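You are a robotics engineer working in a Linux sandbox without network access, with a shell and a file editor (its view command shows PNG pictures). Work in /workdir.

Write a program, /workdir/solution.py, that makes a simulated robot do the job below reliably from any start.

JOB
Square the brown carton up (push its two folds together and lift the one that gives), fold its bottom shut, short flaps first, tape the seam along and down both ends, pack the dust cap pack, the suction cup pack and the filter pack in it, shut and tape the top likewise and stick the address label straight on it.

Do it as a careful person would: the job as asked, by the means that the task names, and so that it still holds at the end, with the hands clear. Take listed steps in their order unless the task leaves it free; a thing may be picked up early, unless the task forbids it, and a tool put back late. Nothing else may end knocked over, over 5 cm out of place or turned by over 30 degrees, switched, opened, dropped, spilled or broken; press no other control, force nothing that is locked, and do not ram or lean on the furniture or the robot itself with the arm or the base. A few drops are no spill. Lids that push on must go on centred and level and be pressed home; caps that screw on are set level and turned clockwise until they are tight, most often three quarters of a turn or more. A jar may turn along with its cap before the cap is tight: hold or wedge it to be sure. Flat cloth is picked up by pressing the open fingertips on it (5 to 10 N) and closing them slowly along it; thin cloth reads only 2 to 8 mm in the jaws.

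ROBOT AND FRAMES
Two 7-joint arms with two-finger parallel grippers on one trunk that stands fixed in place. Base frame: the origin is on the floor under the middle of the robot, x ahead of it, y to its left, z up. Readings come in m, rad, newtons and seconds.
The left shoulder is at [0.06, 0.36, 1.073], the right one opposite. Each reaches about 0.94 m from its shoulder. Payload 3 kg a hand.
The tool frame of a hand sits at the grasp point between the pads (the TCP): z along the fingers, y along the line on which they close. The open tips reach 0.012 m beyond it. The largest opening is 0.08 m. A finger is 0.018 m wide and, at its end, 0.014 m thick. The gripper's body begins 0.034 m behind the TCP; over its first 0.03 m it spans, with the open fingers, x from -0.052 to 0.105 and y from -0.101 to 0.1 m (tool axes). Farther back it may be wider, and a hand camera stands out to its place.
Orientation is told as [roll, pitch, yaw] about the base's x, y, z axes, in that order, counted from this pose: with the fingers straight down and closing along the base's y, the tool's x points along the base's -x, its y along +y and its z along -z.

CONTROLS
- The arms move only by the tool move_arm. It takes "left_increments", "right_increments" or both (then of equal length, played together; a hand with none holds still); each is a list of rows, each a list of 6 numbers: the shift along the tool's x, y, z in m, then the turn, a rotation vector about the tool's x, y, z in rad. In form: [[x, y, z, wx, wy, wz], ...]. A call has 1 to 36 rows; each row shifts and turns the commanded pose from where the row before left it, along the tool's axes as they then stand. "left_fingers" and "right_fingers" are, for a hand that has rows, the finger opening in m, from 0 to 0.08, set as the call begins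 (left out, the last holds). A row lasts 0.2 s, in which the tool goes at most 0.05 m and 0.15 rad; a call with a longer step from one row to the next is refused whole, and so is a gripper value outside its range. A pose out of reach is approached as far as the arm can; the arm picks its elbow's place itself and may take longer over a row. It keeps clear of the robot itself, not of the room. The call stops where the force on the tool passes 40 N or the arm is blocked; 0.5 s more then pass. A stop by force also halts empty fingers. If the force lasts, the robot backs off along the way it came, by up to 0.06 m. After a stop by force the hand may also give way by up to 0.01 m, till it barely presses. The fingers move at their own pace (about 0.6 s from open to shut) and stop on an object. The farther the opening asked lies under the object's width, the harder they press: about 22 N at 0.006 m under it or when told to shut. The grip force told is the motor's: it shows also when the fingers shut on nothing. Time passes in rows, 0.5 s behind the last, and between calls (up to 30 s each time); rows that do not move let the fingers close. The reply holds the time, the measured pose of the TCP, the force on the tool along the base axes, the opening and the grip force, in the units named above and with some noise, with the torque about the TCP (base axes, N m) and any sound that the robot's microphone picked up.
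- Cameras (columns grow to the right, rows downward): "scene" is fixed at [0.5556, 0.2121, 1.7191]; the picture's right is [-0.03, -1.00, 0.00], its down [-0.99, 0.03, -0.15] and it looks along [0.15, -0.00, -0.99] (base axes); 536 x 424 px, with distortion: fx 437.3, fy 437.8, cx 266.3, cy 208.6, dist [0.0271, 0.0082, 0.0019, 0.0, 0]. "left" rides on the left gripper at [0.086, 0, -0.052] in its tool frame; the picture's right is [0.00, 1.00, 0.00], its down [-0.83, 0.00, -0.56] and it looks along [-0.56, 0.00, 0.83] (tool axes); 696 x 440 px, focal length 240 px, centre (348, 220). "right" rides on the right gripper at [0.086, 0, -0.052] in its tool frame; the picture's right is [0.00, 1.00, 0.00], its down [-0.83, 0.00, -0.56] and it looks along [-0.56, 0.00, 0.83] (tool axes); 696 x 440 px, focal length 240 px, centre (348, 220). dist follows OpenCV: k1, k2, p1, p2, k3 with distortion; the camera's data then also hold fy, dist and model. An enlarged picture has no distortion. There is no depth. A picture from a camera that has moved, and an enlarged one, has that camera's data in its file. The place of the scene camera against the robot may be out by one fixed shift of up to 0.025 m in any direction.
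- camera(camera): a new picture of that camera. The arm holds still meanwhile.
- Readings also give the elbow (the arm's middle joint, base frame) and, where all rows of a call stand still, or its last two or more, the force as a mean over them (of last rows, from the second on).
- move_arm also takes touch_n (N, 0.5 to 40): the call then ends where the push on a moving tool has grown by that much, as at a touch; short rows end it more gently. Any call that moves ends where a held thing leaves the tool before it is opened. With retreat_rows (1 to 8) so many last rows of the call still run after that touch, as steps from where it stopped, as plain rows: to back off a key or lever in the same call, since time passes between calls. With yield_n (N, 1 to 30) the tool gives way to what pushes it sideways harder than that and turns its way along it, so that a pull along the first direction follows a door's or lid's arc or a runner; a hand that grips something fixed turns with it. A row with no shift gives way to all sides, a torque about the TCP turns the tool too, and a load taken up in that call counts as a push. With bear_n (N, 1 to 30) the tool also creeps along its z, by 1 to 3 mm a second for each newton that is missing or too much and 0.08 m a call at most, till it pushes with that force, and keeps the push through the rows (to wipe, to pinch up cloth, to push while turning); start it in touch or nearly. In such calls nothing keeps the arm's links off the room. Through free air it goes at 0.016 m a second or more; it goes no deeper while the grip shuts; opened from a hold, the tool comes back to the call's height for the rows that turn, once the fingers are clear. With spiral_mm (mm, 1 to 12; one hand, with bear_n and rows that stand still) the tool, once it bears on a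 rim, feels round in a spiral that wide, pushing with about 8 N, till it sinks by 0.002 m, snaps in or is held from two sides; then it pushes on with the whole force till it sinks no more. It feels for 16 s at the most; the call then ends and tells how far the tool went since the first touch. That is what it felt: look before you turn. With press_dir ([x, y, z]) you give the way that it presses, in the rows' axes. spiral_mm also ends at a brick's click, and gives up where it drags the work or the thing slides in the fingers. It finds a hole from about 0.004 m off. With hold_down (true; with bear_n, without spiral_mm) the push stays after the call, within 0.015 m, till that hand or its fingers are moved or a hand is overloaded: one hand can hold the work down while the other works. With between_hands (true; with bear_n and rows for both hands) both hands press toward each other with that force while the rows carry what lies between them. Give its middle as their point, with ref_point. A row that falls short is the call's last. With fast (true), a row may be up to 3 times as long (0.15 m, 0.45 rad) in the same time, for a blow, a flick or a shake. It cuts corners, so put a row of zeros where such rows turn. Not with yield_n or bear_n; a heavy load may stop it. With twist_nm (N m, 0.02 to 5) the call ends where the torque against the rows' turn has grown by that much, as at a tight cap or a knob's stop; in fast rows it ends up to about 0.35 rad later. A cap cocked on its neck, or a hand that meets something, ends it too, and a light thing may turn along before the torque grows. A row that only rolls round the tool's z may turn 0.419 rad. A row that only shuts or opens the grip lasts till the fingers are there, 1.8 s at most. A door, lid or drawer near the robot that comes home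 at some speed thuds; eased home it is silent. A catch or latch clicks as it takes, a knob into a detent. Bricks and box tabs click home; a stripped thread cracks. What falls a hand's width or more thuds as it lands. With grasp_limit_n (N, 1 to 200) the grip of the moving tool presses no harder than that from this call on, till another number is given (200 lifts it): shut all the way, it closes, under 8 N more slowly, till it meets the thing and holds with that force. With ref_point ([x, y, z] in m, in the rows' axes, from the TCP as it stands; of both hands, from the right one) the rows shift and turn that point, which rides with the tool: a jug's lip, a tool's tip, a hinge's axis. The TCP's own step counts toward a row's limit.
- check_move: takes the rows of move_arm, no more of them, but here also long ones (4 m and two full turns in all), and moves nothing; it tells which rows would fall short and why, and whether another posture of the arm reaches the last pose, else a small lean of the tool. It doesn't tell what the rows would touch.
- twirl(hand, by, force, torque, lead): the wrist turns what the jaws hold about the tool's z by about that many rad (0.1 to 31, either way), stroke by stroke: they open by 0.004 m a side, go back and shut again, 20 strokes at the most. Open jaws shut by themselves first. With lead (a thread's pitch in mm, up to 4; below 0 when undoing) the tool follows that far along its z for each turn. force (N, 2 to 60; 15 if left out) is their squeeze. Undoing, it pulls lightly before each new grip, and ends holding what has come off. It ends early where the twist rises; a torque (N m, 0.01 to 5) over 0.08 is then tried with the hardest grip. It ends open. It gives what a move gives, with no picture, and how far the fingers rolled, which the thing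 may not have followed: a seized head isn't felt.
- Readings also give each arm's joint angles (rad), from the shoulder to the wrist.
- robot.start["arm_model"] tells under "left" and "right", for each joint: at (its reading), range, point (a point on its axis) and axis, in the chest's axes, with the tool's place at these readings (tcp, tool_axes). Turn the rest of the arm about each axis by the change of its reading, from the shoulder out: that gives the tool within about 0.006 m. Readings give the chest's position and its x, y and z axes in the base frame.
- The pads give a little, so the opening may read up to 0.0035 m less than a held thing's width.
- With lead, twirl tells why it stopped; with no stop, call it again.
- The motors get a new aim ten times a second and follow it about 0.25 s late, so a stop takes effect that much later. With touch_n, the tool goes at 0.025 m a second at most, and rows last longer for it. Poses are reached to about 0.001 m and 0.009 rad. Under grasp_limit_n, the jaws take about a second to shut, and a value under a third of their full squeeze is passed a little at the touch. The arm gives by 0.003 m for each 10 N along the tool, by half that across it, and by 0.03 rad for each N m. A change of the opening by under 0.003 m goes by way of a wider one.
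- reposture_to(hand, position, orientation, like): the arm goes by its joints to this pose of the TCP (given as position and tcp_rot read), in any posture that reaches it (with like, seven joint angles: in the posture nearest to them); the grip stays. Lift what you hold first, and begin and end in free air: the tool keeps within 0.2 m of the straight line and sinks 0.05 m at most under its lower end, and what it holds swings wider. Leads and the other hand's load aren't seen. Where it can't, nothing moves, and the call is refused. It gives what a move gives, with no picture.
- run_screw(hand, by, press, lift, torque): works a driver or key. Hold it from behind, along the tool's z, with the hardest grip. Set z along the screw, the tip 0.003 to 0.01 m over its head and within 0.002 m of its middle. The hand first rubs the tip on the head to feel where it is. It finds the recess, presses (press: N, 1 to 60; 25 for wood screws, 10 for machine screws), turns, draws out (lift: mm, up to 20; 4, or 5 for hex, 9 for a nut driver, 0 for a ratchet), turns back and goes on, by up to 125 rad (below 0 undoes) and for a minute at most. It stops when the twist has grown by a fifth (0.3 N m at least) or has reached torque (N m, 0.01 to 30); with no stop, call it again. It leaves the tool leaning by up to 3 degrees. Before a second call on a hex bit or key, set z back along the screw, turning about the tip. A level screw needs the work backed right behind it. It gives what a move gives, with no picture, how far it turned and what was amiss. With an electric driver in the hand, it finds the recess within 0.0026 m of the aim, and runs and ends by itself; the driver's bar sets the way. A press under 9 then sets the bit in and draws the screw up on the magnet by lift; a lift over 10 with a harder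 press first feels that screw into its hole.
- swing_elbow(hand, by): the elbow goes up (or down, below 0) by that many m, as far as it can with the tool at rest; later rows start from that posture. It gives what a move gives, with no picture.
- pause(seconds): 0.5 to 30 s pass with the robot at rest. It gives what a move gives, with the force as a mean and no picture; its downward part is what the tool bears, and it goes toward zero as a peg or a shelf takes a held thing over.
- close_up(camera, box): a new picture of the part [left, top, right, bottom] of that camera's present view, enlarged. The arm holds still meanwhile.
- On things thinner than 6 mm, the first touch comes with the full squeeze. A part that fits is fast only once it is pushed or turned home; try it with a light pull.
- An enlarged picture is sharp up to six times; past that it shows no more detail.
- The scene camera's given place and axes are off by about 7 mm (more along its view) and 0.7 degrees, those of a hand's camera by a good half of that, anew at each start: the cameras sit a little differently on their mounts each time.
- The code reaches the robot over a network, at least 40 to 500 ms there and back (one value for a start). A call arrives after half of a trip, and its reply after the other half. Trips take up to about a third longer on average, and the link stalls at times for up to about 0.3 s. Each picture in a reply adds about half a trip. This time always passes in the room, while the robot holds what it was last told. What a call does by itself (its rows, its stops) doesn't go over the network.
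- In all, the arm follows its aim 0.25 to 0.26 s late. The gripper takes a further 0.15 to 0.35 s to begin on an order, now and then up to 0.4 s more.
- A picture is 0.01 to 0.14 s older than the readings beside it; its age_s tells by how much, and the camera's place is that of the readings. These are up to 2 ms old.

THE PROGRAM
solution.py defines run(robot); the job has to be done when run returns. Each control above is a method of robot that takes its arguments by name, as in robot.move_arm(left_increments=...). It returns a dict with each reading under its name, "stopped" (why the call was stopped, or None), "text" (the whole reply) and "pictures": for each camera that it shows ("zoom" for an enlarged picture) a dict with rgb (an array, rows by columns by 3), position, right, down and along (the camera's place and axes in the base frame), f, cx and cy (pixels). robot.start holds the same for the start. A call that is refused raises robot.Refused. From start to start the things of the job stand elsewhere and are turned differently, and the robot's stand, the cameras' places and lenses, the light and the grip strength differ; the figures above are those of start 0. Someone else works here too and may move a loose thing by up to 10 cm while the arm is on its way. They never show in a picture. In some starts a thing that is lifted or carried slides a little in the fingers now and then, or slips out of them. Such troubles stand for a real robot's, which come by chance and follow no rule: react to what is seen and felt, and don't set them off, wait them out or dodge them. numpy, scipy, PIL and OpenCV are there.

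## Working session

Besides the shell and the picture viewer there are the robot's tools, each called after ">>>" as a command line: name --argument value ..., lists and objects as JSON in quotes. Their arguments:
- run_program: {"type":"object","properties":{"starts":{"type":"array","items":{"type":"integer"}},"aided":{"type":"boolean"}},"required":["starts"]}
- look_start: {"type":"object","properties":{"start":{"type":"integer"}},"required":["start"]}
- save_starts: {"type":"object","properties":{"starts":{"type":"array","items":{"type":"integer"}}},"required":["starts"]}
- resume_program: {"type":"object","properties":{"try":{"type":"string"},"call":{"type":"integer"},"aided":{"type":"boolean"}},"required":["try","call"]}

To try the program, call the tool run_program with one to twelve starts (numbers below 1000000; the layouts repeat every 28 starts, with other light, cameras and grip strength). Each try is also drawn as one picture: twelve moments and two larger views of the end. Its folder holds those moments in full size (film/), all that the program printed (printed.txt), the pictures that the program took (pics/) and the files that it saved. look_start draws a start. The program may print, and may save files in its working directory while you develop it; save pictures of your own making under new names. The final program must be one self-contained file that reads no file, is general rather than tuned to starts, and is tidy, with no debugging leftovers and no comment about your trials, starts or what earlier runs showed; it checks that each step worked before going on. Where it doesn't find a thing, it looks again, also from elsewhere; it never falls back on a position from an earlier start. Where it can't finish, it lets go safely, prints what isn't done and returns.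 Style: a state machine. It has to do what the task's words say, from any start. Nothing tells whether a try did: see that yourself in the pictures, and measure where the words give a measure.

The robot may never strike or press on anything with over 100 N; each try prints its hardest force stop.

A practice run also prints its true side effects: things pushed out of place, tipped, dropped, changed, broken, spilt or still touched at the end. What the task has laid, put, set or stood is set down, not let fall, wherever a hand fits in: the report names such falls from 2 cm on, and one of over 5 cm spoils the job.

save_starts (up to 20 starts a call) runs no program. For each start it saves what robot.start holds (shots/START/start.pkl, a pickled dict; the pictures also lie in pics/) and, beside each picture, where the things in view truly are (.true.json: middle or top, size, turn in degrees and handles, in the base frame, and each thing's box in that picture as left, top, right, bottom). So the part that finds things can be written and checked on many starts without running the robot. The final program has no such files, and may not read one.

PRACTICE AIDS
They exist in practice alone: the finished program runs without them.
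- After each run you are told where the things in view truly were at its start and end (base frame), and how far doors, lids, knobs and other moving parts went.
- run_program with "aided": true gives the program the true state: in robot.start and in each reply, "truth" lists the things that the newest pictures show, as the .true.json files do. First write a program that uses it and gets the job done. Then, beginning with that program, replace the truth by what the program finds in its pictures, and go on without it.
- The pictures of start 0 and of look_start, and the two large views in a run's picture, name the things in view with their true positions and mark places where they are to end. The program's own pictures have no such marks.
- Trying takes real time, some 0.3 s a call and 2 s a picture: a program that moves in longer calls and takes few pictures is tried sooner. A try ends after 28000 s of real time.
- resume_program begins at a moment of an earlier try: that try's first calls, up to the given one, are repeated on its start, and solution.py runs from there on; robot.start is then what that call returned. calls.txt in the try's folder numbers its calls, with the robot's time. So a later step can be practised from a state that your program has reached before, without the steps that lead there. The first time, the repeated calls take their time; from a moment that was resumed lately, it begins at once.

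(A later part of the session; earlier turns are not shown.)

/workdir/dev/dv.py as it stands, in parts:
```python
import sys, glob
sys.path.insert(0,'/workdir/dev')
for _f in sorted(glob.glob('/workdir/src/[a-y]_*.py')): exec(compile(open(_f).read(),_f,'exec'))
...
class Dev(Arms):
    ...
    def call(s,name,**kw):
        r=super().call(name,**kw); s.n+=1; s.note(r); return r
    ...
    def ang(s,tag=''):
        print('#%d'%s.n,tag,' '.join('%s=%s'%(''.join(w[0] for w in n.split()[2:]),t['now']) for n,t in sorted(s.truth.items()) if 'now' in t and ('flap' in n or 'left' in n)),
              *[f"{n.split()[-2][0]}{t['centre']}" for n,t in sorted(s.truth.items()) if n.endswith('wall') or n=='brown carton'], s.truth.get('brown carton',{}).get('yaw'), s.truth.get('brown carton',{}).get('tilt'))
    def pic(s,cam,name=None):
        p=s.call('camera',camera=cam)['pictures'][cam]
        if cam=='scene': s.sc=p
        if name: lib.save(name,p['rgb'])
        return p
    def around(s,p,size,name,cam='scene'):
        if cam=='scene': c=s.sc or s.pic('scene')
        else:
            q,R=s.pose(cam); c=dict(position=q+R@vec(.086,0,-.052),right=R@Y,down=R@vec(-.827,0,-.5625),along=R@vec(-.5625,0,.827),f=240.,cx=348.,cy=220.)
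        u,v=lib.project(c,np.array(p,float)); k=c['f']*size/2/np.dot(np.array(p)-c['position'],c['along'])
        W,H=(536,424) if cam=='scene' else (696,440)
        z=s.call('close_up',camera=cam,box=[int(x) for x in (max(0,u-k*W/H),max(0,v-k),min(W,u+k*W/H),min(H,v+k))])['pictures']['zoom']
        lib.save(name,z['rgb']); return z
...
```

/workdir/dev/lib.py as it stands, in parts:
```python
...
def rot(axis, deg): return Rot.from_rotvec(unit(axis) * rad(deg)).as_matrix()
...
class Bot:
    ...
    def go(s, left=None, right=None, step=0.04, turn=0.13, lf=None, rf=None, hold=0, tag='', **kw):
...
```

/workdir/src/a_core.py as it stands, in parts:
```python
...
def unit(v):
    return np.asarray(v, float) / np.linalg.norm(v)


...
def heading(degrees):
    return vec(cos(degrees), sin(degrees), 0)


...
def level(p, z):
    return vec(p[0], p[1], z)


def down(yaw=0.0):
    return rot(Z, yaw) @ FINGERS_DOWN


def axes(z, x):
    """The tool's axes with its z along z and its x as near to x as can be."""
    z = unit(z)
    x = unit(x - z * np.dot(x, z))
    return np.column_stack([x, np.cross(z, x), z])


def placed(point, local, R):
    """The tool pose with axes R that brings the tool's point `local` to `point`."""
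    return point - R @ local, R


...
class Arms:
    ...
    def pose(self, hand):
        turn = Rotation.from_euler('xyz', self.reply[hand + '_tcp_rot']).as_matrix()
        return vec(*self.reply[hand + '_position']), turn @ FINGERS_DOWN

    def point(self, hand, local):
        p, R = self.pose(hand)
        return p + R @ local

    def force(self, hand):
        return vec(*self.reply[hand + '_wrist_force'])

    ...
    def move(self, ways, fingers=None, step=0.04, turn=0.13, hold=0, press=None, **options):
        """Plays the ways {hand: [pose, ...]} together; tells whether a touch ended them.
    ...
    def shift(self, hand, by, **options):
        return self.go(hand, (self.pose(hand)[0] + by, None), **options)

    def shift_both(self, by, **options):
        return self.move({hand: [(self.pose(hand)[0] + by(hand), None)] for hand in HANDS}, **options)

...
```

>>> run_program --starts '[10]' --aided true

```text
start 10: the program ran to its end; ended at 36 s after 15 calls; force stops 1, the hardest at 40 N; side effects: spares carton back is still touched; picture: runs/017_start10/film.png
truly, at the start (base frame, m): dust cap pack middle [0.645, 0.002, 0.76], turned -34.0 degrees; brown carton inside top [0.602, 0.356, 0.818], turned -89.0 degrees; suction cup pack middle [0.82, -0.082, 0.758], turned 80.0 degrees; filter pack middle [0.662, -0.128, 0.756], turned 153.0 degrees; address label middle [0.866, 0.04, 0.815], turned -85.0 degrees; brown carton left bottom flap middle [0.561, 0.391, 0.748], turned to 0.0 degrees (shut 90.0, open 0.0); brown carton left wall middle [0.644, 0.392, 0.748], turned to 2.0 degrees (shut 90.0, open 0.0); brown carton front bottom flap middle [0.558, 0.356, 0.742], turned to 0.0 degrees (shut 90.0,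 open 0.0); brown carton left top flap middle [0.726, 0.393, 0.748], turned to 0.0 degrees (shut 90.0, open 0.0); brown carton front top flap middle [0.73, 0.358, 0.742], turned to 0.0 degrees (shut 90.0, open 0.0); brown carton back bottom flap middle [0.56, 0.206, 0.751], turned to 0.0 degrees (shut 90.0, open 0.0); brown carton back wall middle [0.646, 0.207, 0.751], turned to 178.0 degrees (shut 90.0, open 0.0); brown carton right bottom flap middle [0.564, 0.171, 0.744], turned to -0.0 degrees (shut 90.0, open 0.0); brown carton right wall middle [0.647, 0.172, 0.744], turned to 2.0 degrees (shut 90.0, open 0.0); brown carton back top flap middle [0.732, 0.208, 0.751], turned to 0.0 degrees (shut 90.0, open 0.0); brown carton right top flap middle [0.729, 0.173, 0.744], turned to -0.0 degrees (shut 90.0, open 0.0)
truly, at the end (base frame, m): dust cap pack middle [0.58, -0.168, 0.76], turned 90.0 degrees; brown carton inside top [0.602, 0.332, 0.822], turned -89.0 degrees; suction cup pack middle [0.82, -0.082, 0.758], turned 80.0 degrees; filter pack middle [0.662, -0.128, 0.756], turned 153.0 degrees; address label middle [0.866, 0.04, 0.815], turned -85.0 degrees; brown carton left wall middle [0.644, 0.37, 0.753], turned to 2.0 degrees (shut 90.0, open 0.0); brown carton left top flap middle [0.726, 0.372, 0.753], turned to 0.0 degrees (shut 90.0, open 0.0); brown carton left bottom flap middle [0.561, 0.369, 0.753], turned to 0.0 degrees (shut 90.0, open 0.0); brown carton back wall middle [0.647, 0.185, 0.749], turned to 178.0 degrees (shut 90.0, open 0.0); brown carton front top flap middle [0.731, 0.337, 0.746], turned to 0.0 degrees (shut 90.0, open 0.0); brown carton front bottom flap middle [0.558, 0.334, 0.746], turned to 0.0 degrees (shut 90.0, open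 0.0); brown carton back top flap middle [0.733, 0.187, 0.749], turned to 0.0 degrees (shut 90.0, open 0.0); brown carton back bottom flap middle [0.561, 0.184, 0.749], turned to 0.0 degrees (shut 90.0, open 0.0); label feeder middle [0.892, 0.042, 0.777], turned -85.0 degrees; red tape gun middle [0.723, 0.649, 0.769], turned -2.0 degrees; carton leaflet middle [1.023, 0.372, 0.873], turned -84.0 degrees
truly, parts that move: brown carton left bottom flap turns from 90 (shut) to 0 (open) degrees: 0 at the start, 0 to 0 on the way, 0 at the end; brown carton left wall turns from 90 (shut) to 0 (open) degrees: 2 at the start, 2 to 2 on the way, 2 at the end; brown carton front bottom flap turns from 90 (shut) to 0 (open) degrees: 0 at the start, 0 to 0 on the way, 0 at the end; brown carton left top flap turns from 90 (shut) to 0 (open) degrees: 0 at the start, 0 to 0 on the way, 0 at the end; brown carton front top flap turns from 90 (shut) to 0 (open) degrees: 0 at the start, 0 to 0 on the way, 0 at the end; brown carton back bottom flap turns from 90 (shut) to 0 (open) degrees: 0 at the start, 0 to 0 on the way, 0 at the end; brown carton back wall turns from 90 (shut) to 0 (open) degrees: 178 at the start, 178 to 178 on the way, 178 at the end; brown carton right bottom flap turns from 90 (shut) to 0 (open) degrees: -0 at the start, -0 to 0.1 on the way, 0.1 at the end
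0 [0.6457 0.4587 0.7443] [0.3 4.4 1.5] [-1.8 -4.3  1.2] 2.0 [0.647, 0.164, 0.744]
to 3 [0.646  0.4464 0.756 ] [ 0.1 14.7  0.4] [ -0.8 -11.8   3.6] 2.0 [0.648, 0.153, 0.742]
TROUBLE stopped in row 2 (right hand): the force on the tool passed its limit at 40 N (the readings are from after the stop); the commanded pose is now the measured one []
#14 at L[0.6466 0.4081 0.7786] F[0.  0.  0.4] T[0.0, -0.01, -0.03] g0.0798 R[0.6523 0.0735 0.7618] F[ 0.3 -0.6  3.4] T[0.01, 0.01, 0.02] g0.0398
#14  bbf=0.0 btf=0.0 fbf=0.0 ftf=0.0 lbf=0.0 ltf=0.0 lw=2.0 rbf=0.1 rtf=0.1 b[0.647, 0.185, 0.749] l[0.644, 0.37, 0.753] r[0.648, 0.15, 0.742] None None
calls 15
```

```bash
cd /workdir; cp solution.py dev/sq1.py; cat > solution.py <<'E'
import sys; sys.path.insert(0,'/workdir/dev')
from dv import *
@dev
def run(b):
    b.pic('scene'); e=heading(-89); Q=rot(Z,1);EDGE=vec(0,0.04,0.0115)
    L=lambda p,tilt: placed(p,EDGE,Q@rot(X,-tilt)@down())
    def rep(s): print(s,b.point('left',EDGE),b.force('left'),b.pose('right')[0],b.force('right'),b.truth['brown carton left wall']['now'],b.truth['brown carton right wall']['centre'])
    arc=lambda th: 0.22*(-e*cos(th)+Z*sin(th)); tilt=lambda th: np.interp(th,[0,30,50,85],[10,20,20,4])
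    rep(3)
    for th in np.arange(3,25,1.5):
        p=b.point('left',EDGE); F=b.force('left')@unit(arc(th)); want=20 if th<12 else 10
        b.go('left',L(p+arc(th+1.5)-arc(th)-unit(arc(th))*np.clip(0.0003*(want-F),-.002,.002),tilt(th+1.5)),step=0.004); rep(th+1.5)
E
```

```text
(no output)
```

>>> resume_program --try "017_start10" --call 13 --aided true

```text
start 10: the program ran to its end; ended at 51 s after 16 calls; force stops 0; side effects: spares carton is still touched; spares carton back is still touched; spares carton left is still touched; picture: runs/018_start10/film.png
truly, at the start (base frame, m): dust cap pack middle [0.645, 0.002, 0.76], turned -34.0 degrees; brown carton inside top [0.602, 0.356, 0.818], turned -89.0 degrees; suction cup pack middle [0.82, -0.082, 0.758], turned 80.0 degrees; filter pack middle [0.662, -0.128, 0.756], turned 153.0 degrees; address label middle [0.866, 0.04, 0.815], turned -85.0 degrees; brown carton left bottom flap middle [0.561, 0.391, 0.748], turned to 0.0 degrees (shut 90.0, open 0.0); brown carton left wall middle [0.644, 0.392, 0.748], turned to 2.0 degrees (shut 90.0, open 0.0); brown carton front bottom flap middle [0.558, 0.356, 0.742], turned to 0.0 degrees (shut 90.0, open 0.0); brown carton left top flap middle [0.726, 0.393, 0.748], turned to 0.0 degrees (shut 90.0, open 0.0); brown carton front top flap middle [0.73, 0.358, 0.742], turned to 0.0 degrees (shut 90.0, open 0.0); brown carton back bottom flap middle [0.56, 0.206, 0.751], turned to 0.0 degrees (shut 90.0, open 0.0); brown carton back wall middle [0.646, 0.207, 0.751], turned to 178.0 degrees (shut 90.0, open 0.0); brown carton right bottom flap middle [0.564, 0.171, 0.744], turned to -0.0 degrees (shut 90.0, open 0.0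); brown carton right wall middle [0.647, 0.172, 0.744], turned to 2.0 degrees (shut 90.0, open 0.0); brown carton back top flap middle [0.732, 0.208, 0.751], turned to 0.0 degrees (shut 90.0, open 0.0); brown carton right top flap middle [0.729, 0.173, 0.744], turned to -0.0 degrees (shut 90.0, open 0.0)
truly, at the end (base frame, m): dust cap pack middle [0.58, -0.168, 0.76], turned 90.0 degrees; brown carton inside top [0.604, 0.293, 0.86], turned -89.0 degrees; suction cup pack middle [0.82, -0.082, 0.758], turned 80.0 degrees; filter pack middle [0.662, -0.128, 0.756], turned 153.0 degrees; address label middle [0.866, 0.04, 0.815], turned -85.0 degrees; brown carton left wall middle [0.645, 0.35, 0.843], turned to 26.4 degrees (shut 90.0, open 0.0); brown carton left top flap middle [0.727, 0.352, 0.843], turned to 0.0 degrees (shut 90.0, open 0.0); brown carton left bottom flap middle [0.563, 0.349, 0.843], turned to 0.0 degrees (shut 90.0, open 0.0); brown carton back wall middle [0.648, 0.176, 0.794], turned to 153.6 degrees (shut 90.0, open 0.0); brown carton front top flap middle [0.732, 0.329, 0.791], turned to 0.0 degrees (shut 90.0, open 0.0); brown carton front bottom flap middle [0.559, 0.326, 0.791], turned to 0.0 degrees (shut 90.0, open 0.0); brown carton back top flap middle [0.734, 0.178, 0.794], turned to 0.0 degrees (shut 90.0, open 0.0); brown carton back bottom flap middle [0.562, 0.175, 0.794], turned to 0.0 degrees (shut 90.0, open 0.0); label feeder middle [0.892, 0.042, 0.777], turned -85.0 degrees; red tape gun middle [0.723, 0.649, 0.769], turned -2.0 degrees; carton leaflet middle [1.023, 0.372, 0.873], turned -84.0 degrees
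truly, parts that move: brown carton left bottom flap turns from 90 (shut) to 0 (open) degrees: 0 at the start, 0 to 0 on the way, 0 at the end; brown carton left wall turns from 90 (shut) to 0 (open) degrees: 2 at the start, 2 to 26.4 on the way, 26.4 at the end; brown carton front bottom flap turns from 90 (shut) to 0 (open) degrees: 0 at the start, 0 to 0 on the way, 0 at the end; brown carton left top flap turns from 90 (shut) to 0 (open) degrees: 0 at the start, 0 to 0 on the way, 0 at the end; brown carton front top flap turns from 90 (shut) to 0 (open) degrees: 0 at the start, 0 to 0 on the way, 0 at the end; brown carton back bottom flap turns from 90 (shut) to 0 (open) degrees: 0 at the start, 0 to 0 on the way, 0 at the end; brown carton back wall turns from 90 (shut) to 0 (open) degrees: 178 at the start, 153.6 to 178 on the way, 153.6 at the end; brown carton right bottom flap turns from 90 (shut) to 0 (open) degrees: -0 at the start, -0 to 0.1 on the way, 0.1 at the end
3 [0.646  0.4455 0.7561] [ 0.7 15.  -0.3] [0.6526 0.0735 0.7605] [ -1.1 -13.3   3.6] 2.0 [0.648, 0.152, 0.742]
4.5 [0.646  0.4445 0.7618] [ 0.4 14.5 -0.2] [0.6527 0.0727 0.7605] [ -1.  -14.2   3.9] 2.0 [0.649, 0.151, 0.744]
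6.0 [0.6457 0.4438 0.7682] [ 0.4 17.3  0.2] [0.6528 0.0723 0.7605] [ -1.3 -15.3   3.9] 2.0 [0.648, 0.15, 0.745]
7.5 [0.6452 0.443  0.7749] [ 0.7 17.5  1.2] [0.653  0.0721 0.7606] [ -0.7 -17.    3.9] 2.0 [0.648, 0.15, 0.746]
9.0 [0.6455 0.4419 0.7804] [ 0.3 19.5  1.6] [0.6531 0.0716 0.7606] [ -2.  -16.6   4. ] 2.0 [0.649, 0.149, 0.747]
10.5 [0.6466 0.4408 0.7857] [ 0.1 19.6  2.1] [0.653  0.0711 0.7606] [ -1.6 -17.3   3.8] 2.0 [0.649, 0.149, 0.748]
12.0 [0.6465 0.4398 0.7919] [ 1.2 19.6  1.3] [0.6531 0.071  0.7607] [ -1.6 -17.4   4.3] 2.9 [0.649, 0.149, 0.749]
13.5 [0.646  0.4377 0.7971] [ 1. 14.  2.] [0.6532 0.0713 0.7607] [ -0.1 -16.1   2.9] 13.9 [0.649, 0.15, 0.742]
15.0 [0.6452 0.4363 0.8033] [ 1.3 13.3  2.6] [0.6532 0.0716 0.7607] [ -1.1 -16.8   3.6] 15.6 [0.649, 0.15, 0.742]
16.5 [0.6451 0.4358 0.8074] [ 0.3 12.7  2.5] [0.6534 0.0722 0.7607] [  0.6 -16.    3.3] 16.7 [0.649, 0.151, 0.742]
18.0 [0.6469 0.435  0.8137] [ 1.1 10.1  2.3] [0.6532 0.0734 0.7606] [  1.1 -13.1   2.3] 18.4 [0.649, 0.152, 0.742]
19.5 [0.647  0.4327 0.8203] [ 0.6 10.2  2.1] [0.6531 0.0736 0.7606] [ -0.4 -13.3   3.4] 20.2 [0.649, 0.152, 0.742]
21.0 [0.6468 0.4313 0.8252] [ 1.  11.   2.4] [0.6531 0.0737 0.7606] [  0.1 -13.    3.6] 21.6 [0.649, 0.152, 0.742]
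22.5 [0.6472 0.4291 0.8313] [-0.2  9.9  1.7] [0.653  0.0741 0.7605] [ -0.2 -11.7   3.3] 23.3 [0.649, 0.153, 0.742]
24.0 [0.6475 0.4266 0.837 ] [-0.7  8.9  2.4] [0.6529 0.0742 0.7604] [  0.7 -11.8   3.2] 25.0 [0.649, 0.153, 0.742]
25.5 [0.647  0.4245 0.8419] [ 0.5 10.5  3.4] [0.6529 0.0744 0.7604] [  0.9 -11.4   3.6] 26.4 [0.649, 0.153, 0.742]
calls 16
```

```bash
cd /workdir; python3 - <<'E'
s=open('dev/sq1.py').read()
a=s.index("    def to(th")
s=s[:a]+'''    def to(th):
        nonlocal th0
        p=b.point('left',EDGE); F=b.force('left')@unit(arc(th0)); want=np.interp(th,[16,28,80,90],[20,9,7,5])
        fix=-unit(arc(th))*np.clip(0.0004*(want-F),-.003,.003); k=max(3,int(abs(th-th0)/2))
        b.go('left',*[L(p+arc(th0+(th-th0)*s)-arc(th0)+s*fix,tilt(th0+(th-th0)*s)) for s in np.arange(1,k+1)/k]); th0=th; rep('to %d'%th)
    for th in (1,3,6,9,12,15,19,24,30,38,46,54,62,70,78): to(th)
    if b.truth['brown carton left wall']['now']<70: return
    b.shift('right',0.1*e+0.1*Z); b.shift('right',0.1*e+0.1*Z); rep('away')
    for th in (86,94,102,110,116,120,110,100,92,87): to(th)
    b.shift('left',0.02*Z,step=0.002,hold=5); rep('off')
    b.shift('left',0.03*Z-0.15*e)
    b.around(c+0.15*e+0.08*Z,0.45,'a3'); b.ang()
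    print(b.truth.get('carton leaflet'))
'''
open('solution.py','w').write(s)
E
```

```text
(no output)
```

>>> run_program --starts '[10]' --aided true

```text
start 10: the program ran to its end; ended at 78 s after 43 calls; force stops 0; side effects: none; picture: runs/019_start10/film.png
truly, at the start (base frame, m): dust cap pack middle [0.645, 0.002, 0.76], turned -34.0 degrees; brown carton inside top [0.602, 0.356, 0.818], turned -89.0 degrees; suction cup pack middle [0.82, -0.082, 0.758], turned 80.0 degrees; filter pack middle [0.662, -0.128, 0.756], turned 153.0 degrees; address label middle [0.866, 0.04, 0.815], turned -85.0 degrees; brown carton left bottom flap middle [0.561, 0.391, 0.748], turned to 0.0 degrees (shut 90.0, open 0.0); brown carton left wall middle [0.644, 0.392, 0.748], turned to 2.0 degrees (shut 90.0, open 0.0); brown carton front bottom flap middle [0.558, 0.356, 0.742], turned to 0.0 degrees (shut 90.0, open 0.0); brown carton left top flap middle [0.726, 0.393, 0.748], turned to 0.0 degrees (shut 90.0, open 0.0); brown carton front top flap middle [0.73, 0.358, 0.742], turned to 0.0 degrees (shut 90.0, open 0.0); brown carton back bottom flap middle [0.56, 0.206, 0.751], turned to 0.0 degrees (shut 90.0, open 0.0); brown carton back wall middle [0.646, 0.207, 0.751], turned to 178.0 degrees (shut 90.0, open 0.0); brown carton right bottom flap middle [0.564, 0.171, 0.744], turned to -0.0 degrees (shut 90.0, open 0.0); brown carton right wall middle [0.647, 0.172, 0.744], turned to 2.0 degrees (shut 90.0, open 0.0); brown carton back top flap middle [0.732, 0.208, 0.751], turned to 0.0 degrees (shut 90.0, open 0.0); brown carton right top flap middle [0.729, 0.173, 0.744], turned to -0.0 degrees (shut 90.0, open 0.0)
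truly, at the end (base frame, m): brown carton middle [0.645, 0.237, 0.742], turned -89.0 degrees; dust cap pack middle [0.58, -0.167, 0.76], turned 89.0 degrees; brown carton inside top [0.603, 0.236, 0.819], turned -89.0 degrees; suction cup pack middle [0.82, -0.082, 0.758], turned 80.0 degrees; filter pack middle [0.662, -0.128, 0.756], turned 153.0 degrees; address label middle [0.866, 0.04, 0.815], turned -85.0 degrees; brown carton left wall middle [0.644, 0.285, 0.786], turned to 32.6 degrees (shut 90.0, open 0.0); brown carton left top flap middle [0.726, 0.287, 0.786], turned to 0.2 degrees (shut 90.0, open 0.0); brown carton left bottom flap middle [0.561, 0.283, 0.786], turned to 0.1 degrees (shut 90.0, open 0.0); brown carton right wall middle [0.649, 0.063, 0.783], turned to 32.6 degrees (shut 90.0, open 0.0); brown carton back wall middle [0.648, 0.111, 0.827], turned to 147.4 degrees (shut 90.0, open 0.0); brown carton right top flap middle [0.731, 0.065, 0.783], turned to 0.2 degrees (shut 90.0, open 0.0); brown carton right bottom flap middle [0.567, 0.061, 0.783], turned to 0.3 degrees (shut 90.0, open 0.0); brown carton back top flap middle [0.734, 0.113, 0.826], turned to 0.0 degrees (shut 90.0, open 0.0); brown carton back bottom flap middle [0.562, 0.109, 0.827], turned to 0.0 degrees (shut 90.0, open 0.0); brown carton front top flap middle [0.731, 0.239, 0.742], turned to 0.1 degrees (shut 90.0, open 0.0)
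truly, parts that move: brown carton left bottom flap turns from 90 (shut) to 0 (open) degrees: 0 at the start, 0 to 0.1 on the way, 0.1 at the end; brown carton left wall turns from 90 (shut) to 0 (open) degrees: 2 at the start, 2 to 91 on the way, 32.6 at the end; brown carton front bottom flap turns from 90 (shut) to 0 (open) degrees: 0 at the start, 0 to 0 on the way, -0 at the end; brown carton left top flap turns from 90 (shut) to 0 (open) degrees: 0 at the start, 0 to 0.2 on the way, 0.2 at the end; brown carton front top flap turns from 90 (shut) to 0 (open) degrees: 0 at the start, 0 to 0.1 on the way, 0.1 at the end; brown carton back bottom flap turns from 90 (shut) to 0 (open) degrees: 0 at the start, 0 to 0 on the way, 0 at the end; brown carton back wall turns from 90 (shut) to 0 (open) degrees: 178 at the start, 89 to 178 on the way, 147.4 at the end; brown carton right bottom flap turns from 90 (shut) to 0 (open) degrees: -0 at the start, -0 to 0.3 on the way, 0.3 at the end
6] [0.8 7.8 0.1] [-0.2 -6.6  1.4] 2.0 [0.647, 0.158, 0.742]
to 6 [0.6453 0.4503 0.7673] [ 0.1  8.4 -1.1] [-1.  -7.6  3.5] 2.0 [0.647, 0.157, 0.745]
to 9 [0.6449 0.4476 0.7789] [-0.6 11.5  1. ] [ -1.5 -10.    3.9] 2.0 [0.648, 0.155, 0.747]
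to 12 [0.6458 0.4453 0.7908] [-0.3 16.4  2. ] [  0.  -12.2   4.4] 2.0 [0.648, 0.154, 0.75]
to 15 [0.646  0.4418 0.8035] [ 0.4 16.   2.6] [ -1.5 -13.2   4.1] 6.3 [0.648, 0.153, 0.749]
to 19 [0.6461 0.4353 0.8174] [ 0.7 13.7  2.7] [ -1.7 -14.1   4.3] 19.4 [0.648, 0.154, 0.742]
to 24 [0.6456 0.4281 0.8351] [ 0.2 12.1  4.2] [  0.  -13.2   3.1] 24.4 [0.648, 0.154, 0.742]
to 30 [0.6465 0.4185 0.8557] [-0.8  9.7  4.1] [  0.1 -11.9   3.7] 30.4 [0.648, 0.154, 0.742]
to 38 [0.6463 0.4009 0.8825] [1.4 7.7 4.4] [  1.1 -11.    2.8] 39.0 [0.648, 0.156, 0.742]
to 46 [0.6476 0.3806 0.906 ] [0.1 5.  4.3] [ -0.3 -10.3   4.6] 47.3 [0.648, 0.157, 0.742]
to 54 [0.6481 0.3563 0.9263] [-0.4  6.4  5.7] [ -0.1 -11.8   5.6] 56.0 [0.648, 0.159, 0.742]
to 62 [0.6488 0.3302 0.9429] [1.1 4.5 5.9] [ 0.4 -9.   5.7] 64.7 [0.649, 0.162, 0.742]
to 70 [0.6481 0.3001 0.9557] [1.2 3.7 3.6] [ 0.5 -7.7  7.1] 74.3 [0.648, 0.166, 0.742]
to 78 [0.649  0.2743 0.9619] [ 0.4 10.   3.9] [ -0.3 -13.2   5.6] 81.8 [0.648, 0.169, 0.742]
away [0.6493 0.27   0.9627] [0.9 1.5 3.6] [0.4 0.4 0.1] 83.2 [0.648, 0.169, 0.742]
to 86 [0.6496 0.2393 0.9642] [-0.1  0.6  3.3] [ 0.3 -0.6 -0.7] 91.0 [0.647, 0.169, 0.742]
to 94 [0.6493 0.2101 0.9629] [ 0.3  0.4 -0.4] [0.3 0.1 1.1] 57.6 [0.65, 0.047, 0.742]
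to 102 [0.6494 0.179  0.9559] [ 0.4 -1.   0. ] [-0.7 -1.  -0.8] 32.6 [0.649, 0.063, 0.783]
to 110 [0.6503 0.1504 0.9462] [-0.5 -0.1 -0.2] [-0.5 -0.1  0.2] 32.6 [0.649, 0.063, 0.783]
to 116 [0.6508 0.1302 0.9351] [ 0.6 -0.6  0.1] [-0.3 -0.4  0.2] 32.6 [0.649, 0.063, 0.783]
to 120 [0.6513 0.1167 0.9268] [-0.7 -0.4 -0.1] [-0.1 -0.6 -0.1] 32.6 [0.649, 0.063, 0.783]
to 110 [0.6509 0.1523 0.9415] [ 0.6 -0.4  0.4] [-0.5  1.1  0.4] 32.6 [0.649, 0.063, 0.783]
to 100 [0.6493 0.1894 0.9501] [0.5 0.  0.6] [ 0.7  1.1 -0.3] 32.6 [0.649, 0.063, 0.783]
to 92 [0.6496 0.2211 0.9491] [ 0.  -0.8  0.1] [0.3 0.3 1.3] 32.6 [0.649, 0.063, 0.783]
to 87 [0.6482 0.2396 0.9483] [ 0.2  0.2 -0.7] [ 0.2  0.1 -0.5] 32.6 [0.649, 0.063, 0.783]
off [0.6494 0.2404 0.968 ] [-0.6 -0.2  0.7] [ 0.3 -0.6  0.3] 32.6 [0.649, 0.063, 0.783]
#43  bbf=0.0 btf=0.0 fbf=-0.0 ftf=0.1 lbf=0.1 ltf=0.2 lw=32.6 rbf=0.3 rtf=0.2 b[0.645, 0.237, 0.742] b[0.648, 0.111, 0.827] l[0.644, 0.285, 0.786] r[0.649, 0.063, 0.783] -89.0 0
None
calls 43
```

```bash
cd /workdir; python3 - <<'E'
s=open('solution.py').read()
s=s.replace("""    b.shift('right',0.1*e+0.1*Z); b.shift('right',0.1*e+0.1*Z); rep('away')
    for th in (86,94,102,110,116,120,110,100,92,87): to(th)
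""","""    print(b.pose('right')[0]); b.shift('left',0*Z,hold=5,bear_n=8,press=-arc(80))
    b.shift('right',0.1*e+0.1*Z); b.shift('right',0.1*e+0.1*Z); rep('away'); th0=83
    for th in (95,107,116,123,112,100,90):
        p=b.point('left',EDGE)
        b.go('left',*[L(p+arc(a)-arc(th0),4) for a in np.linspace(th0,th,int(abs(th-th0)/1.5)+2)[1:]],hold=3,bear_n=6.5,press=-arc((th+th0)/2)); th0=th; rep('to %d'%th)
""").replace("th0=th; rep('to %d'%th)\n    for th in (1","th0=th\n    for th in (1").replace("0.0004*(want-F),-.003,.003","0.0006*(want-F),-.004,.004")
open('solution.py','w').write(s)
E
```

```text
(no output)
```

>>> run_program --starts '[10]' --aided true

```text
start 10: the program ran to its end; ended at 84 s after 41 calls; force stops 0; side effects: none; picture: runs/020_start10/film.png
truly, at the start (base frame, m): dust cap pack middle [0.645, 0.002, 0.76], turned -34.0 degrees; brown carton inside top [0.602, 0.356, 0.818], turned -89.0 degrees; suction cup pack middle [0.82, -0.082, 0.758], turned 80.0 degrees; filter pack middle [0.662, -0.128, 0.756], turned 153.0 degrees; address label middle [0.866, 0.04, 0.815], turned -85.0 degrees; brown carton left bottom flap middle [0.561, 0.391, 0.748], turned to 0.0 degrees (shut 90.0, open 0.0); brown carton left wall middle [0.644, 0.392, 0.748], turned to 2.0 degrees (shut 90.0, open 0.0); brown carton front bottom flap middle [0.558, 0.356, 0.742], turned to 0.0 degrees (shut 90.0, open 0.0); brown carton left top flap middle [0.726, 0.393, 0.748], turned to 0.0 degrees (shut 90.0, open 0.0); brown carton front top flap middle [0.73, 0.358, 0.742], turned to 0.0 degrees (shut 90.0, open 0.0); brown carton back bottom flap middle [0.56, 0.206, 0.751], turned to 0.0 degrees (shut 90.0, open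 0.0); brown carton back wall middle [0.646, 0.207, 0.751], turned to 178.0 degrees (shut 90.0, open 0.0); brown carton right bottom flap middle [0.564, 0.171, 0.744], turned to -0.0 degrees (shut 90.0, open 0.0); brown carton right wall middle [0.647, 0.172, 0.744], turned to 2.0 degrees (shut 90.0, open 0.0); brown carton back top flap middle [0.732, 0.208, 0.751], turned to 0.0 degrees (shut 90.0, open 0.0); brown carton right top flap middle [0.729, 0.173, 0.744], turned to -0.0 degrees (shut 90.0, open 0.0)
truly, at the end (base frame, m): brown carton middle [0.64, 0.314, 0.84], turned -87.0 degrees; dust cap pack middle [0.58, -0.168, 0.76], turned 90.0 degrees; brown carton inside top [0.602, 0.243, 0.876], turned -87.0 degrees; suction cup pack middle [0.82, -0.082, 0.758], turned 80.0 degrees; filter pack middle [0.662, -0.128, 0.756], turned 153.0 degrees; address label middle [0.866, 0.04, 0.815], turned -85.0 degrees; brown carton left wall middle [0.642, 0.288, 0.941], turned to 62.5 degrees (shut 90.0, open 0.0); brown carton left top flap middle [0.724, 0.293, 0.941], turned to 0.0 degrees (shut 90.0, open 0.0); brown carton left bottom flap middle [0.559, 0.283, 0.941], turned to 0.0 degrees (shut 90.0, open 0.0); brown carton front top flap middle [0.726, 0.319, 0.84], turned to 0.0 degrees (shut 90.0, open 0.0); brown carton front bottom flap middle [0.554, 0.309, 0.84], turned to 0.0 degrees (shut 90.0, open 0.0); brown carton back wall middle [0.649, 0.161, 0.842], turned to 117.5 degrees (shut 90.0, open 0.0); brown carton back top flap middle [0.735, 0.166, 0.842], turned to 0.0 degrees (shut 90.0, open 0.0); brown carton back bottom flap middle [0.563, 0.156, 0.842], turned to 0.0 degrees (shut 90.0, open 0.0); brown carton right wall middle [0.648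, 0.186, 0.742], turned to 62.5 degrees (shut 90.0, open 0.0); label feeder middle [0.892, 0.042, 0.777], turned -85.0 degrees
truly, parts that move: brown carton left bottom flap turns from 90 (shut) to 0 (open) degrees: 0 at the start, 0 to 0 on the way, 0 at the end; brown carton left wall turns from 90 (shut) to 0 (open) degrees: 2 at the start, 2 to 125.7 on the way, 62.5 at the end; brown carton front bottom flap turns from 90 (shut) to 0 (open) degrees: 0 at the start, 0 to 0 on the way, 0 at the end; brown carton left top flap turns from 90 (shut) to 0 (open) degrees: 0 at the start, 0 to 0 on the way, 0 at the end; brown carton front top flap turns from 90 (shut) to 0 (open) degrees: 0 at the start, 0 to 0 on the way, 0 at the end; brown carton back bottom flap turns from 90 (shut) to 0 (open) degrees: 0 at the start, 0 to 0 on the way, 0 at the end; brown carton back wall turns from 90 (shut) to 0 (open) degrees: 178 at the start, 54.3 to 178 on the way, 117.5 at the end; brown carton right bottom flap turns from 90 (shut) to 0 (open) degrees: -0 at the start, -0 to 0.1 on the way, 0.1 at the end
0 [0.6453 0.4583 0.7442] [0.2 3.9 1.5] [-1.5 -5.   1.1] 2.0 [0.647, 0.164, 0.744]
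[0.6547 0.0738 0.7637]
away [0.6496 0.2662 0.9626] [-1.6  2.1  7.7] [0.7 0.3 0.7] 83.7 [0.648, 0.168, 0.742]
to 95 [0.6499 0.2189 0.9633] [0.8 0.6 6.9] [-0.5  0.2  0.4] 96.2 [0.648, 0.167, 0.742]
to 107 [0.6506 0.1734 0.9541] [-0.9 -1.8  6.2] [-0.3  0.1  0. ] 108.2 [0.648, 0.168, 0.742]
to 116 [0.6514 0.1405 0.9403] [-0.9 -1.7  5.5] [ 0.  -0.6 -0.2] 117.8 [0.648, 0.168, 0.742]
to 123 [0.6519 0.1182 0.9246] [ 0.7 -2.7  4.7] [-0.5  1.1  0.4] 125.7 [0.648, 0.171, 0.742]
to 112 [0.6506 0.1591 0.9397] [-0.1 -2.7  6.1] [-0.4  0.9 -0.4] 118.0 [0.646, 0.185, 0.742]
to 100 [0.6494 0.2027 0.9557] [ 0.3 -1.9  6. ] [-0.4  1.1 -0.3] 106.7 [0.646, 0.188, 0.742]
to 90 [0.6484 0.2418 0.9637] [-2.1 -1.2  6.7] [ 0.1 -0.5 -0.2] 96.3 [0.646, 0.188, 0.743]
off [0.6478 0.2425 0.9799] [ 0.5 -1.1  1. ] [-1.1 -0.1  0.7] 62.5 [0.648, 0.186, 0.742]
#41  bbf=0.0 btf=0.0 fbf=0.0 ftf=0.0 lbf=0.0 ltf=0.0 lw=62.5 rbf=0.1 rtf=1.3 b[0.64, 0.314, 0.84] b[0.649, 0.161, 0.842] l[0.642, 0.288, 0.941] r[0.648, 0.186, 0.742] -87.0 62
None
calls 41
```

```bash
cd /workdir; cp solution.py dev/sq2.py; sed -n 28,38p runs/020_start10/calls.txt; cat > solution.py <<'E'
import sys; sys.path.insert(0,'/workdir/dev')
from dv import *
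@dev
def run(b):
    b.pic('scene'); e=heading(-89); Q=rot(Z,1);EDGE=vec(0,0.04,0.0115)
    L=lambda p,tilt: placed(p,EDGE,Q@rot(X,-tilt)@down())
    def rep(s): print(s,b.point('left',EDGE),b.force('left'),b.truth['brown carton left wall']['now'],b.truth['brown carton right wall']['centre'])
    arc=lambda th: 0.22*(-e*cos(th)+Z*sin(th))
    th0=b.truth['brown carton left wall']['now']
    for i in range(4):
        b.call('pause',seconds=8); rep('hold')
    for th in (115,105,95,88):
        p=b.point('left',EDGE)
        b.go('left',*[L(p+arc(a)-arc(th0),4) for a in np.linspace(th0,th,int(abs(th-th0)/1.5)+2)[1:]],hold=3,bear_n=4,press=-arc((th+th0)/2)); th0=th
        b.call('pause',seconds=3); rep('to %d'%th)
    for i in range(4): b.shift('left',0.003*Z,step=0.001,hold=5); rep('off')
    b.shift('left',0.05*Z); b.call('pause',seconds=3); rep('free')
    b.call('pause',seconds=20); rep('later')
E
```

```text
28 55.0 s move_arm
29 56.6 s move_arm
30 58.2 s move_arm
31 61.3 s move_arm
32 64.5 s move_arm
33 67.3 s move_arm
34 69.6 s move_arm
35 72.5 s move_arm
36 75.7 s move_arm
37 78.4 s move_arm
38 82.1 s move_arm
```

>>> resume_program --try "020_start10" --call 34 --aided true

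```text
start 10: the program ran to its end; ended at 164 s after 20 calls; force stops 0; side effects: none; picture: runs/021_start10/film.png
truly, at the start (base frame, m): dust cap pack middle [0.645, 0.002, 0.76], turned -34.0 degrees; brown carton inside top [0.602, 0.356, 0.818], turned -89.0 degrees; suction cup pack middle [0.82, -0.082, 0.758], turned 80.0 degrees; filter pack middle [0.662, -0.128, 0.756], turned 153.0 degrees; address label middle [0.866, 0.04, 0.815], turned -85.0 degrees; brown carton left bottom flap middle [0.561, 0.391, 0.748], turned to 0.0 degrees (shut 90.0, open 0.0); brown carton left wall middle [0.644, 0.392, 0.748], turned to 2.0 degrees (shut 90.0, open 0.0); brown carton front bottom flap middle [0.558, 0.356, 0.742], turned to 0.0 degrees (shut 90.0, open 0.0); brown carton left top flap middle [0.726, 0.393, 0.748], turned to 0.0 degrees (shut 90.0, open 0.0); brown carton front top flap middle [0.73, 0.358, 0.742], turned to 0.0 degrees (shut 90.0, open 0.0); brown carton back bottom flap middle [0.56, 0.206, 0.751], turned to 0.0 degrees (shut 90.0, open 0.0); brown carton back wall middle [0.646, 0.207, 0.751], turned to 178.0 degrees (shut 90.0, open 0.0); brown carton right bottom flap middle [0.564, 0.171, 0.744], turned to -0.0 degrees (shut 90.0, open 0.0); brown carton right wall middle [0.647, 0.172, 0.744], turned to 2.0 degrees (shut 90.0, open 0.0); brown carton back top flap middle [0.732, 0.208, 0.751], turned to 0.0 degrees (shut 90.0, open 0.0); brown carton right top flap middle [0.729, 0.173, 0.744], turned to -0.0 degrees (shut 90.0, open 0.0)
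truly, at the end (base frame, m): dust cap pack middle [0.58, -0.169, 0.76], turned 90.0 degrees; brown carton inside top [0.603, 0.207, 0.868], turned -87.0 degrees; suction cup pack middle [0.82, -0.082, 0.758], turned 80.0 degrees; filter pack middle [0.662, -0.128, 0.756], turned 153.0 degrees; address label middle [0.866, 0.04, 0.815], turned -85.0 degrees; brown carton left wall middle [0.644, 0.233, 0.959], turned to 76.1 degrees (shut 90.0, open 0.0); brown carton left top flap middle [0.727, 0.237, 0.959], turned to 0.0 degrees (shut 90.0, open 0.0); brown carton left bottom flap middle [0.562, 0.229, 0.959], turned to 0.0 degrees (shut 90.0, open 0.0); brown carton back wall middle [0.649, 0.13, 0.851], turned to 103.9 degrees (shut 90.0, open 0.0); brown carton front top flap middle [0.728, 0.288, 0.85], turned to 0.0 degrees (shut 90.0, open 0.0); brown carton front bottom flap middle [0.556, 0.28, 0.85], turned to 0.0 degrees (shut 90.0, open 0.0); brown carton back top flap middle [0.736, 0.135, 0.851], turned to -0.0 degrees (shut 90.0, open 0.0); brown carton back bottom flap middle [0.563, 0.126, 0.851], turned to -0.0 degrees (shut 90.0, open 0.0); brown carton right wall middle [0.647, 0.181, 0.742], turned to 76.1 degrees (shut 90.0, open 0.0); brown carton right bottom flap middle [0.565, 0.177, 0.742], turned to 0.3 degrees (shut 90.0, open 0.0); label feeder middle [0.892, 0.042, 0.777], turned -85.0 degrees
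truly, parts that move: brown carton left bottom flap turns from 90 (shut) to 0 (open) degrees: 0 at the start, 0 to 0 on the way, 0 at the end; brown carton left wall turns from 90 (shut) to 0 (open) degrees: 2 at the start, 2 to 127 on the way, 76.1 at the end; brown carton front bottom flap turns from 90 (shut) to 0 (open) degrees: 0 at the start, 0 to 0 on the way, 0 at the end; brown carton left top flap turns from 90 (shut) to 0 (open) degrees: 0 at the start, 0 to 0 on the way, 0 at the end; brown carton front top flap turns from 90 (shut) to 0 (open) degrees: 0 at the start, 0 to 0 on the way, 0 at the end; brown carton back bottom flap turns from 90 (shut) to 0 (open) degrees: 0 at the start, 0 to 0 on the way, -0 at the end; brown carton back wall turns from 90 (shut) to 0 (open) degrees: 178 at the start, 53 to 178 on the way, 103.9 at the end; brown carton right bottom flap turns from 90 (shut) to 0 (open) degrees: -0 at the start, -0 to 0.3 on the way, 0.3 at the end
hold [0.6519 0.121  0.9222] [-0.5 -1.5  3.6] 126.9 [0.647, 0.178, 0.742]
hold [0.6519 0.121  0.9222] [ 0.4 -2.   2.5] 127.0 [0.647, 0.178, 0.742]
hold [0.6519 0.121  0.9222] [ 0.5 -1.9  2.2] 127.0 [0.647, 0.178, 0.742]
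hold [0.6519 0.121  0.9221] [ 0.2 -1.5  3.9] 127.0 [0.647, 0.178, 0.742]
to 115 [0.6506 0.1621 0.9435] [-1.1 -1.3  3.8] 115.8 [0.647, 0.181, 0.742]
to 105 [0.6503 0.1985 0.9568] [-1.9 -0.4  2.5] 105.8 [0.647, 0.181, 0.742]
to 95 [0.6497 0.2371 0.964 ] [-1.3 -1.   3.1] 95.5 [0.647, 0.181, 0.742]
to 88 [0.6493 0.2635 0.9645] [-0.9  0.4  3.7] 88.6 [0.647, 0.181, 0.742]
off [0.6498 0.2636 0.9656] [-0.5 -0.5 -0.5] 88.0 [0.647, 0.181, 0.742]
off [0.649  0.263  0.9692] [0.3 0.  0.9] 76.2 [0.647, 0.181, 0.742]
off [0.6487 0.2619 0.9728] [0.2 0.5 0.1] 76.1 [0.647, 0.181, 0.742]
off [0.6488 0.2622 0.9751] [0.2 0.5 0. ] 76.1 [0.647, 0.181, 0.742]
free [0.6476 0.2637 1.0251] [-0.4 -0.1 -0.1] 76.1 [0.647, 0.181, 0.742]
later [0.6476 0.2637 1.0251] [-0.5 -0.5  0.4] 76.1 [0.647, 0.181, 0.742]
calls 20
```

```bash
cd /workdir; cat > src/c_moves.py <<'E'


# ---------------------------------------------------------------- two-handed handling

TIP = vec(-0.009, 0, 0.012)


def side_axes(hand, across, toward, slant=42):
    """A hand at its side of the carton, pointing along `toward` and inward, its camera outside."""
    outward = SIDE[hand] * across
    return axes(toward * sin(slant) - outward * cos(slant), outward)
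E
cat > solution.py <<'E'
import sys; sys.path.insert(0,'/workdir/dev')
from dv import *
@dev
def run(b):
    b.pic('scene'); e=heading(-89); Q=rot(Z,1);EDGE=vec(0,0.04,0.0115)
    L=lambda p,tilt: placed(p,EDGE,Q@rot(X,-tilt)@down())
    def rep(s): print(s,b.point('left',EDGE),b.force('left'),b.truth['brown carton left wall']['now'],b.truth['brown carton right wall']['centre'])
    arc=lambda th: 0.22*(-e*cos(th)+Z*sin(th))
    th0=126
    b.shift('left',arc(132)-arc(126),step=0.003); th0=132
    b.call('pause',seconds=30); rep('hold')
    for th in (120,105,90):
        p=b.point('left',EDGE)
        b.go('left',*[L(p+arc(a)-arc(th0),4) for a in np.linspace(th0,th,int(abs(th-th0)/1.5)+2)[1:]],hold=3,bear_n=3,press=-arc((th+th0)/2)); th0=th
        rep('to %d'%th)
    b.shift('left',0.012*Z,step=0.001); b.shift('left',0.05*Z); rep('free')
    # stand it up
    T=b.truth; K=(np.array(T['brown carton right wall']['centre'])+T['brown carton left wall']['centre'])/2
    n=heading(T['brown carton inside']['yaw']+90); a=np.cross(Z,n)
    def both(c,n,lean,w):
        a=np.cross(Z,n); d=-Z*cos(lean)-n*sin(lean)
        return {h:placed(c+SIDE[h]*w*a,TIP,side_axes(h,a,d)) for h in HANDS}
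    def seq(*ps): return {h:[p[h] for p in ps] for h in HANDS}
    c=K+0.02*Z
    b.move(seq(both(c+0.1*Z-0.05*n,n,-40,0.2),both(c,n,-65,0.13),both(c,n,-65,0.095)),fingers=0.04); b.rep('near'); b.ang()
    b.move(seq(both(c,n,-65,0.079)),step=0.003); b.rep('close')
    for h in HANDS: print(b.point(h,TIP))
    b.move(seq(both(c,n,-65,0.072)),step=0.001,hold=3); b.rep('close',t=True); b.ang()
    b.around(K,0.5,'a1')
E
```

```text
(no output)
```

>>> resume_program --try "020_start10" --call 34 --aided true

```text
start 10: the program crashed; ended at 117 s after 8 calls; force stops 0; side effects: none; picture: runs/022_start10/film.png
truly, at the start (base frame, m): dust cap pack middle [0.645, 0.002, 0.76], turned -34.0 degrees; brown carton inside top [0.602, 0.356, 0.818], turned -89.0 degrees; suction cup pack middle [0.82, -0.082, 0.758], turned 80.0 degrees; filter pack middle [0.662, -0.128, 0.756], turned 153.0 degrees; address label middle [0.866, 0.04, 0.815], turned -85.0 degrees; brown carton left bottom flap middle [0.561, 0.391, 0.748], turned to 0.0 degrees (shut 90.0, open 0.0); brown carton left wall middle [0.644, 0.392, 0.748], turned to 2.0 degrees (shut 90.0, open 0.0); brown carton front bottom flap middle [0.558, 0.356, 0.742], turned to 0.0 degrees (shut 90.0, open 0.0); brown carton left top flap middle [0.726, 0.393, 0.748], turned to 0.0 degrees (shut 90.0, open 0.0); brown carton front top flap middle [0.73, 0.358, 0.742], turned to 0.0 degrees (shut 90.0, open 0.0); brown carton back bottom flap middle [0.56, 0.206, 0.751], turned to 0.0 degrees (shut 90.0, open 0.0); brown carton back wall middle [0.646, 0.207, 0.751], turned to 178.0 degrees (shut 90.0, open 0.0); brown carton right bottom flap middle [0.564, 0.171, 0.744],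 turned to -0.0 degrees (shut 90.0, open 0.0); brown carton right wall middle [0.647, 0.172, 0.744], turned to 2.0 degrees (shut 90.0, open 0.0); brown carton back top flap middle [0.732, 0.208, 0.751], turned to 0.0 degrees (shut 90.0, open 0.0); brown carton right top flap middle [0.729, 0.173, 0.744], turned to -0.0 degrees (shut 90.0, open 0.0)
truly, at the end (base frame, m): brown carton middle [0.641, 0.261, 0.853], turned 94.0 degrees; dust cap pack middle [0.58, -0.169, 0.76], turned 90.0 degrees; suction cup pack middle [0.82, -0.082, 0.758], turned 80.0 degrees; filter pack middle [0.662, -0.128, 0.756], turned 153.0 degrees; address label middle [0.866, 0.04, 0.815], turned -85.0 degrees; brown carton left wall middle [0.647, 0.178, 0.965], turned to 93.2 degrees (shut 90.0, open 0.0); brown carton left top flap middle [0.729, 0.184, 0.965], turned to 0.0 degrees (shut 90.0, open 0.0); brown carton left bottom flap middle [0.565, 0.172, 0.965], turned to 0.0 degrees (shut 90.0, open 0.0); brown carton front top flap middle [0.727, 0.267, 0.853], turned to 0.0 degrees (shut 90.0, open 0.0); brown carton front bottom flap middle [0.555, 0.254, 0.853], turned to 0.0 degrees (shut 90.0, open 0.0); brown carton back wall middle [0.652, 0.107, 0.853], turned to 86.8 degrees (shut 90.0, open 0.0); brown carton back top flap middle [0.738, 0.114, 0.853], turned to -0.0 degrees (shut 90.0, open 0.0); brown carton back bottom flap middle [0.566, 0.101, 0.853], turned to -0.0 degrees (shut 90.0, open 0.0); brown carton right wall middle [0.646, 0.19, 0.742], turned to 93.2 degrees (shut 90.0, open 0.0); brown carton right top flap middle [0.728, 0.196, 0.742], turned to 1.1 degrees (shut 90.0, open 0.0); brown carton right bottom flap middle [0.564, 0.184, 0.742], turned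 to 0.4 degrees (shut 90.0, open 0.0)
truly, parts that move: brown carton left bottom flap turns from 90 (shut) to 0 (open) degrees: 0 at the start, 0 to 0 on the way, 0 at the end; brown carton left wall turns from 90 (shut) to 0 (open) degrees: 2 at the start, 2 to 134.1 on the way, 93.2 at the end; brown carton front bottom flap turns from 90 (shut) to 0 (open) degrees: 0 at the start, 0 to 0 on the way, 0 at the end; brown carton left top flap turns from 90 (shut) to 0 (open) degrees: 0 at the start, 0 to 0 on the way, 0 at the end; brown carton front top flap turns from 90 (shut) to 0 (open) degrees: 0 at the start, 0 to 0 on the way, 0 at the end; brown carton back bottom flap turns from 90 (shut) to 0 (open) degrees: 0 at the start, 0 to 0 on the way, -0 at the end; brown carton back wall turns from 90 (shut) to 0 (open) degrees: 178 at the start, 45.9 to 178 on the way, 86.8 at the end; brown carton right bottom flap turns from 90 (shut) to 0 (open) degrees: -0 at the start, -0 to 0.4 on the way, 0.4 at the end
hold [0.6509 0.1045 0.9049] [-0.3 -0.1  0.6] 134.0 [0.646, 0.181, 0.742]
to 120 [0.6507 0.1464 0.9253] [ 0.2 -1.9  3.6] 123.4 [0.647, 0.182, 0.742]
to 105 [0.6495 0.1992 0.9489] [-0.5 -1.1  2.9] 110.2 [0.646, 0.19, 0.742]
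to 90 [0.6477 0.2566 0.962 ] [-0.2 -0.6  3. ] 94.9 [0.646, 0.19, 0.742]
free [0.6476 0.2533 1.025 ] [ 0.3 -0.7 -0.6] 93.2 [0.646, 0.19, 0.742]
Traceback (most recent call last):
  File "/workdir/dev/dv.py", line 34, in run
    try: f(b)
         ~^^^
  File "solution.py", line 19, in run
    n=heading(T['brown carton inside']['yaw']+90); a=np.cross(Z,n)
              ~^^^^^^^^^^^^^^^^^^^^^^^
KeyError: 'brown carton inside'
```

```bash
cd /workdir; cp solution.py dev/sq3.py; cat > solution.py <<'E'
import sys; sys.path.insert(0,'/workdir/dev')
from dv import *
@dev
def run(b):
    b.pic('scene')
    K=vec(.6465,.184,.853); n=heading(4.2); a=np.cross(Z,n)
    def both(c,n,lean,w):
        a=np.cross(Z,n); d=-Z*cos(lean)-n*sin(lean)
        return {h:placed(c+SIDE[h]*w*a,TIP,side_axes(h,a,d)) for h in HANDS}
    def seq(*ps): return {h:[p[h] for p in ps] for h in HANDS}
    c=K+0.02*Z
    b.shift('left',0.2*a)
    b.move(seq(both(c+0.1*Z-0.03*n,n,-40,0.2),both(c,n,-65,0.13),both(c,n,-65,0.095)),fingers=0.04); b.rep('near'); b.ang()
    b.move(seq(both(c,n,-65,0.082)),step=0.003); b.rep('close')
    b.shift_both(lambda h:0*Z,hold=10,bear_n=7,between_hands=True); b.rep('squeeze',t=True); b.ang()
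    for h in HANDS: print(b.point(h,TIP))
    b.around(K,0.5,'a1')
    def carry(ways,**k):
        P={h:b.pose(h) for h in HANDS}
        b.move({h:[(K1+T@(P[h][0]-K),T@P[h][1]) for K1,T in ways] for h in HANDS},bear_n=7,between_hands=True,**k)
    K2=vec(.64,.2,.92)
    carry([(level(K,.92),np.eye(3))]+[(K2,rot(a,t)) for t in range(6,91,6)]+[(level(K2,.872),rot(a,90))],step=0.015); b.rep('turned',t=True); b.pic('scene'); b.ang()
    for i in range(5):
        b.shift_both(lambda h:-0.003*Z,step=0.001,hold=3); b.rep('down')
        if b.force('left')[2]+b.force('right')[2]>3: break
    b.shift_both(lambda h:SIDE[h]*0.03*a,step=0.004); b.around(K2,0.5,'a2'); b.ang()
    b.pic('left','a3'); b.pic('right','a4')
E
```

```text
(no output)
```

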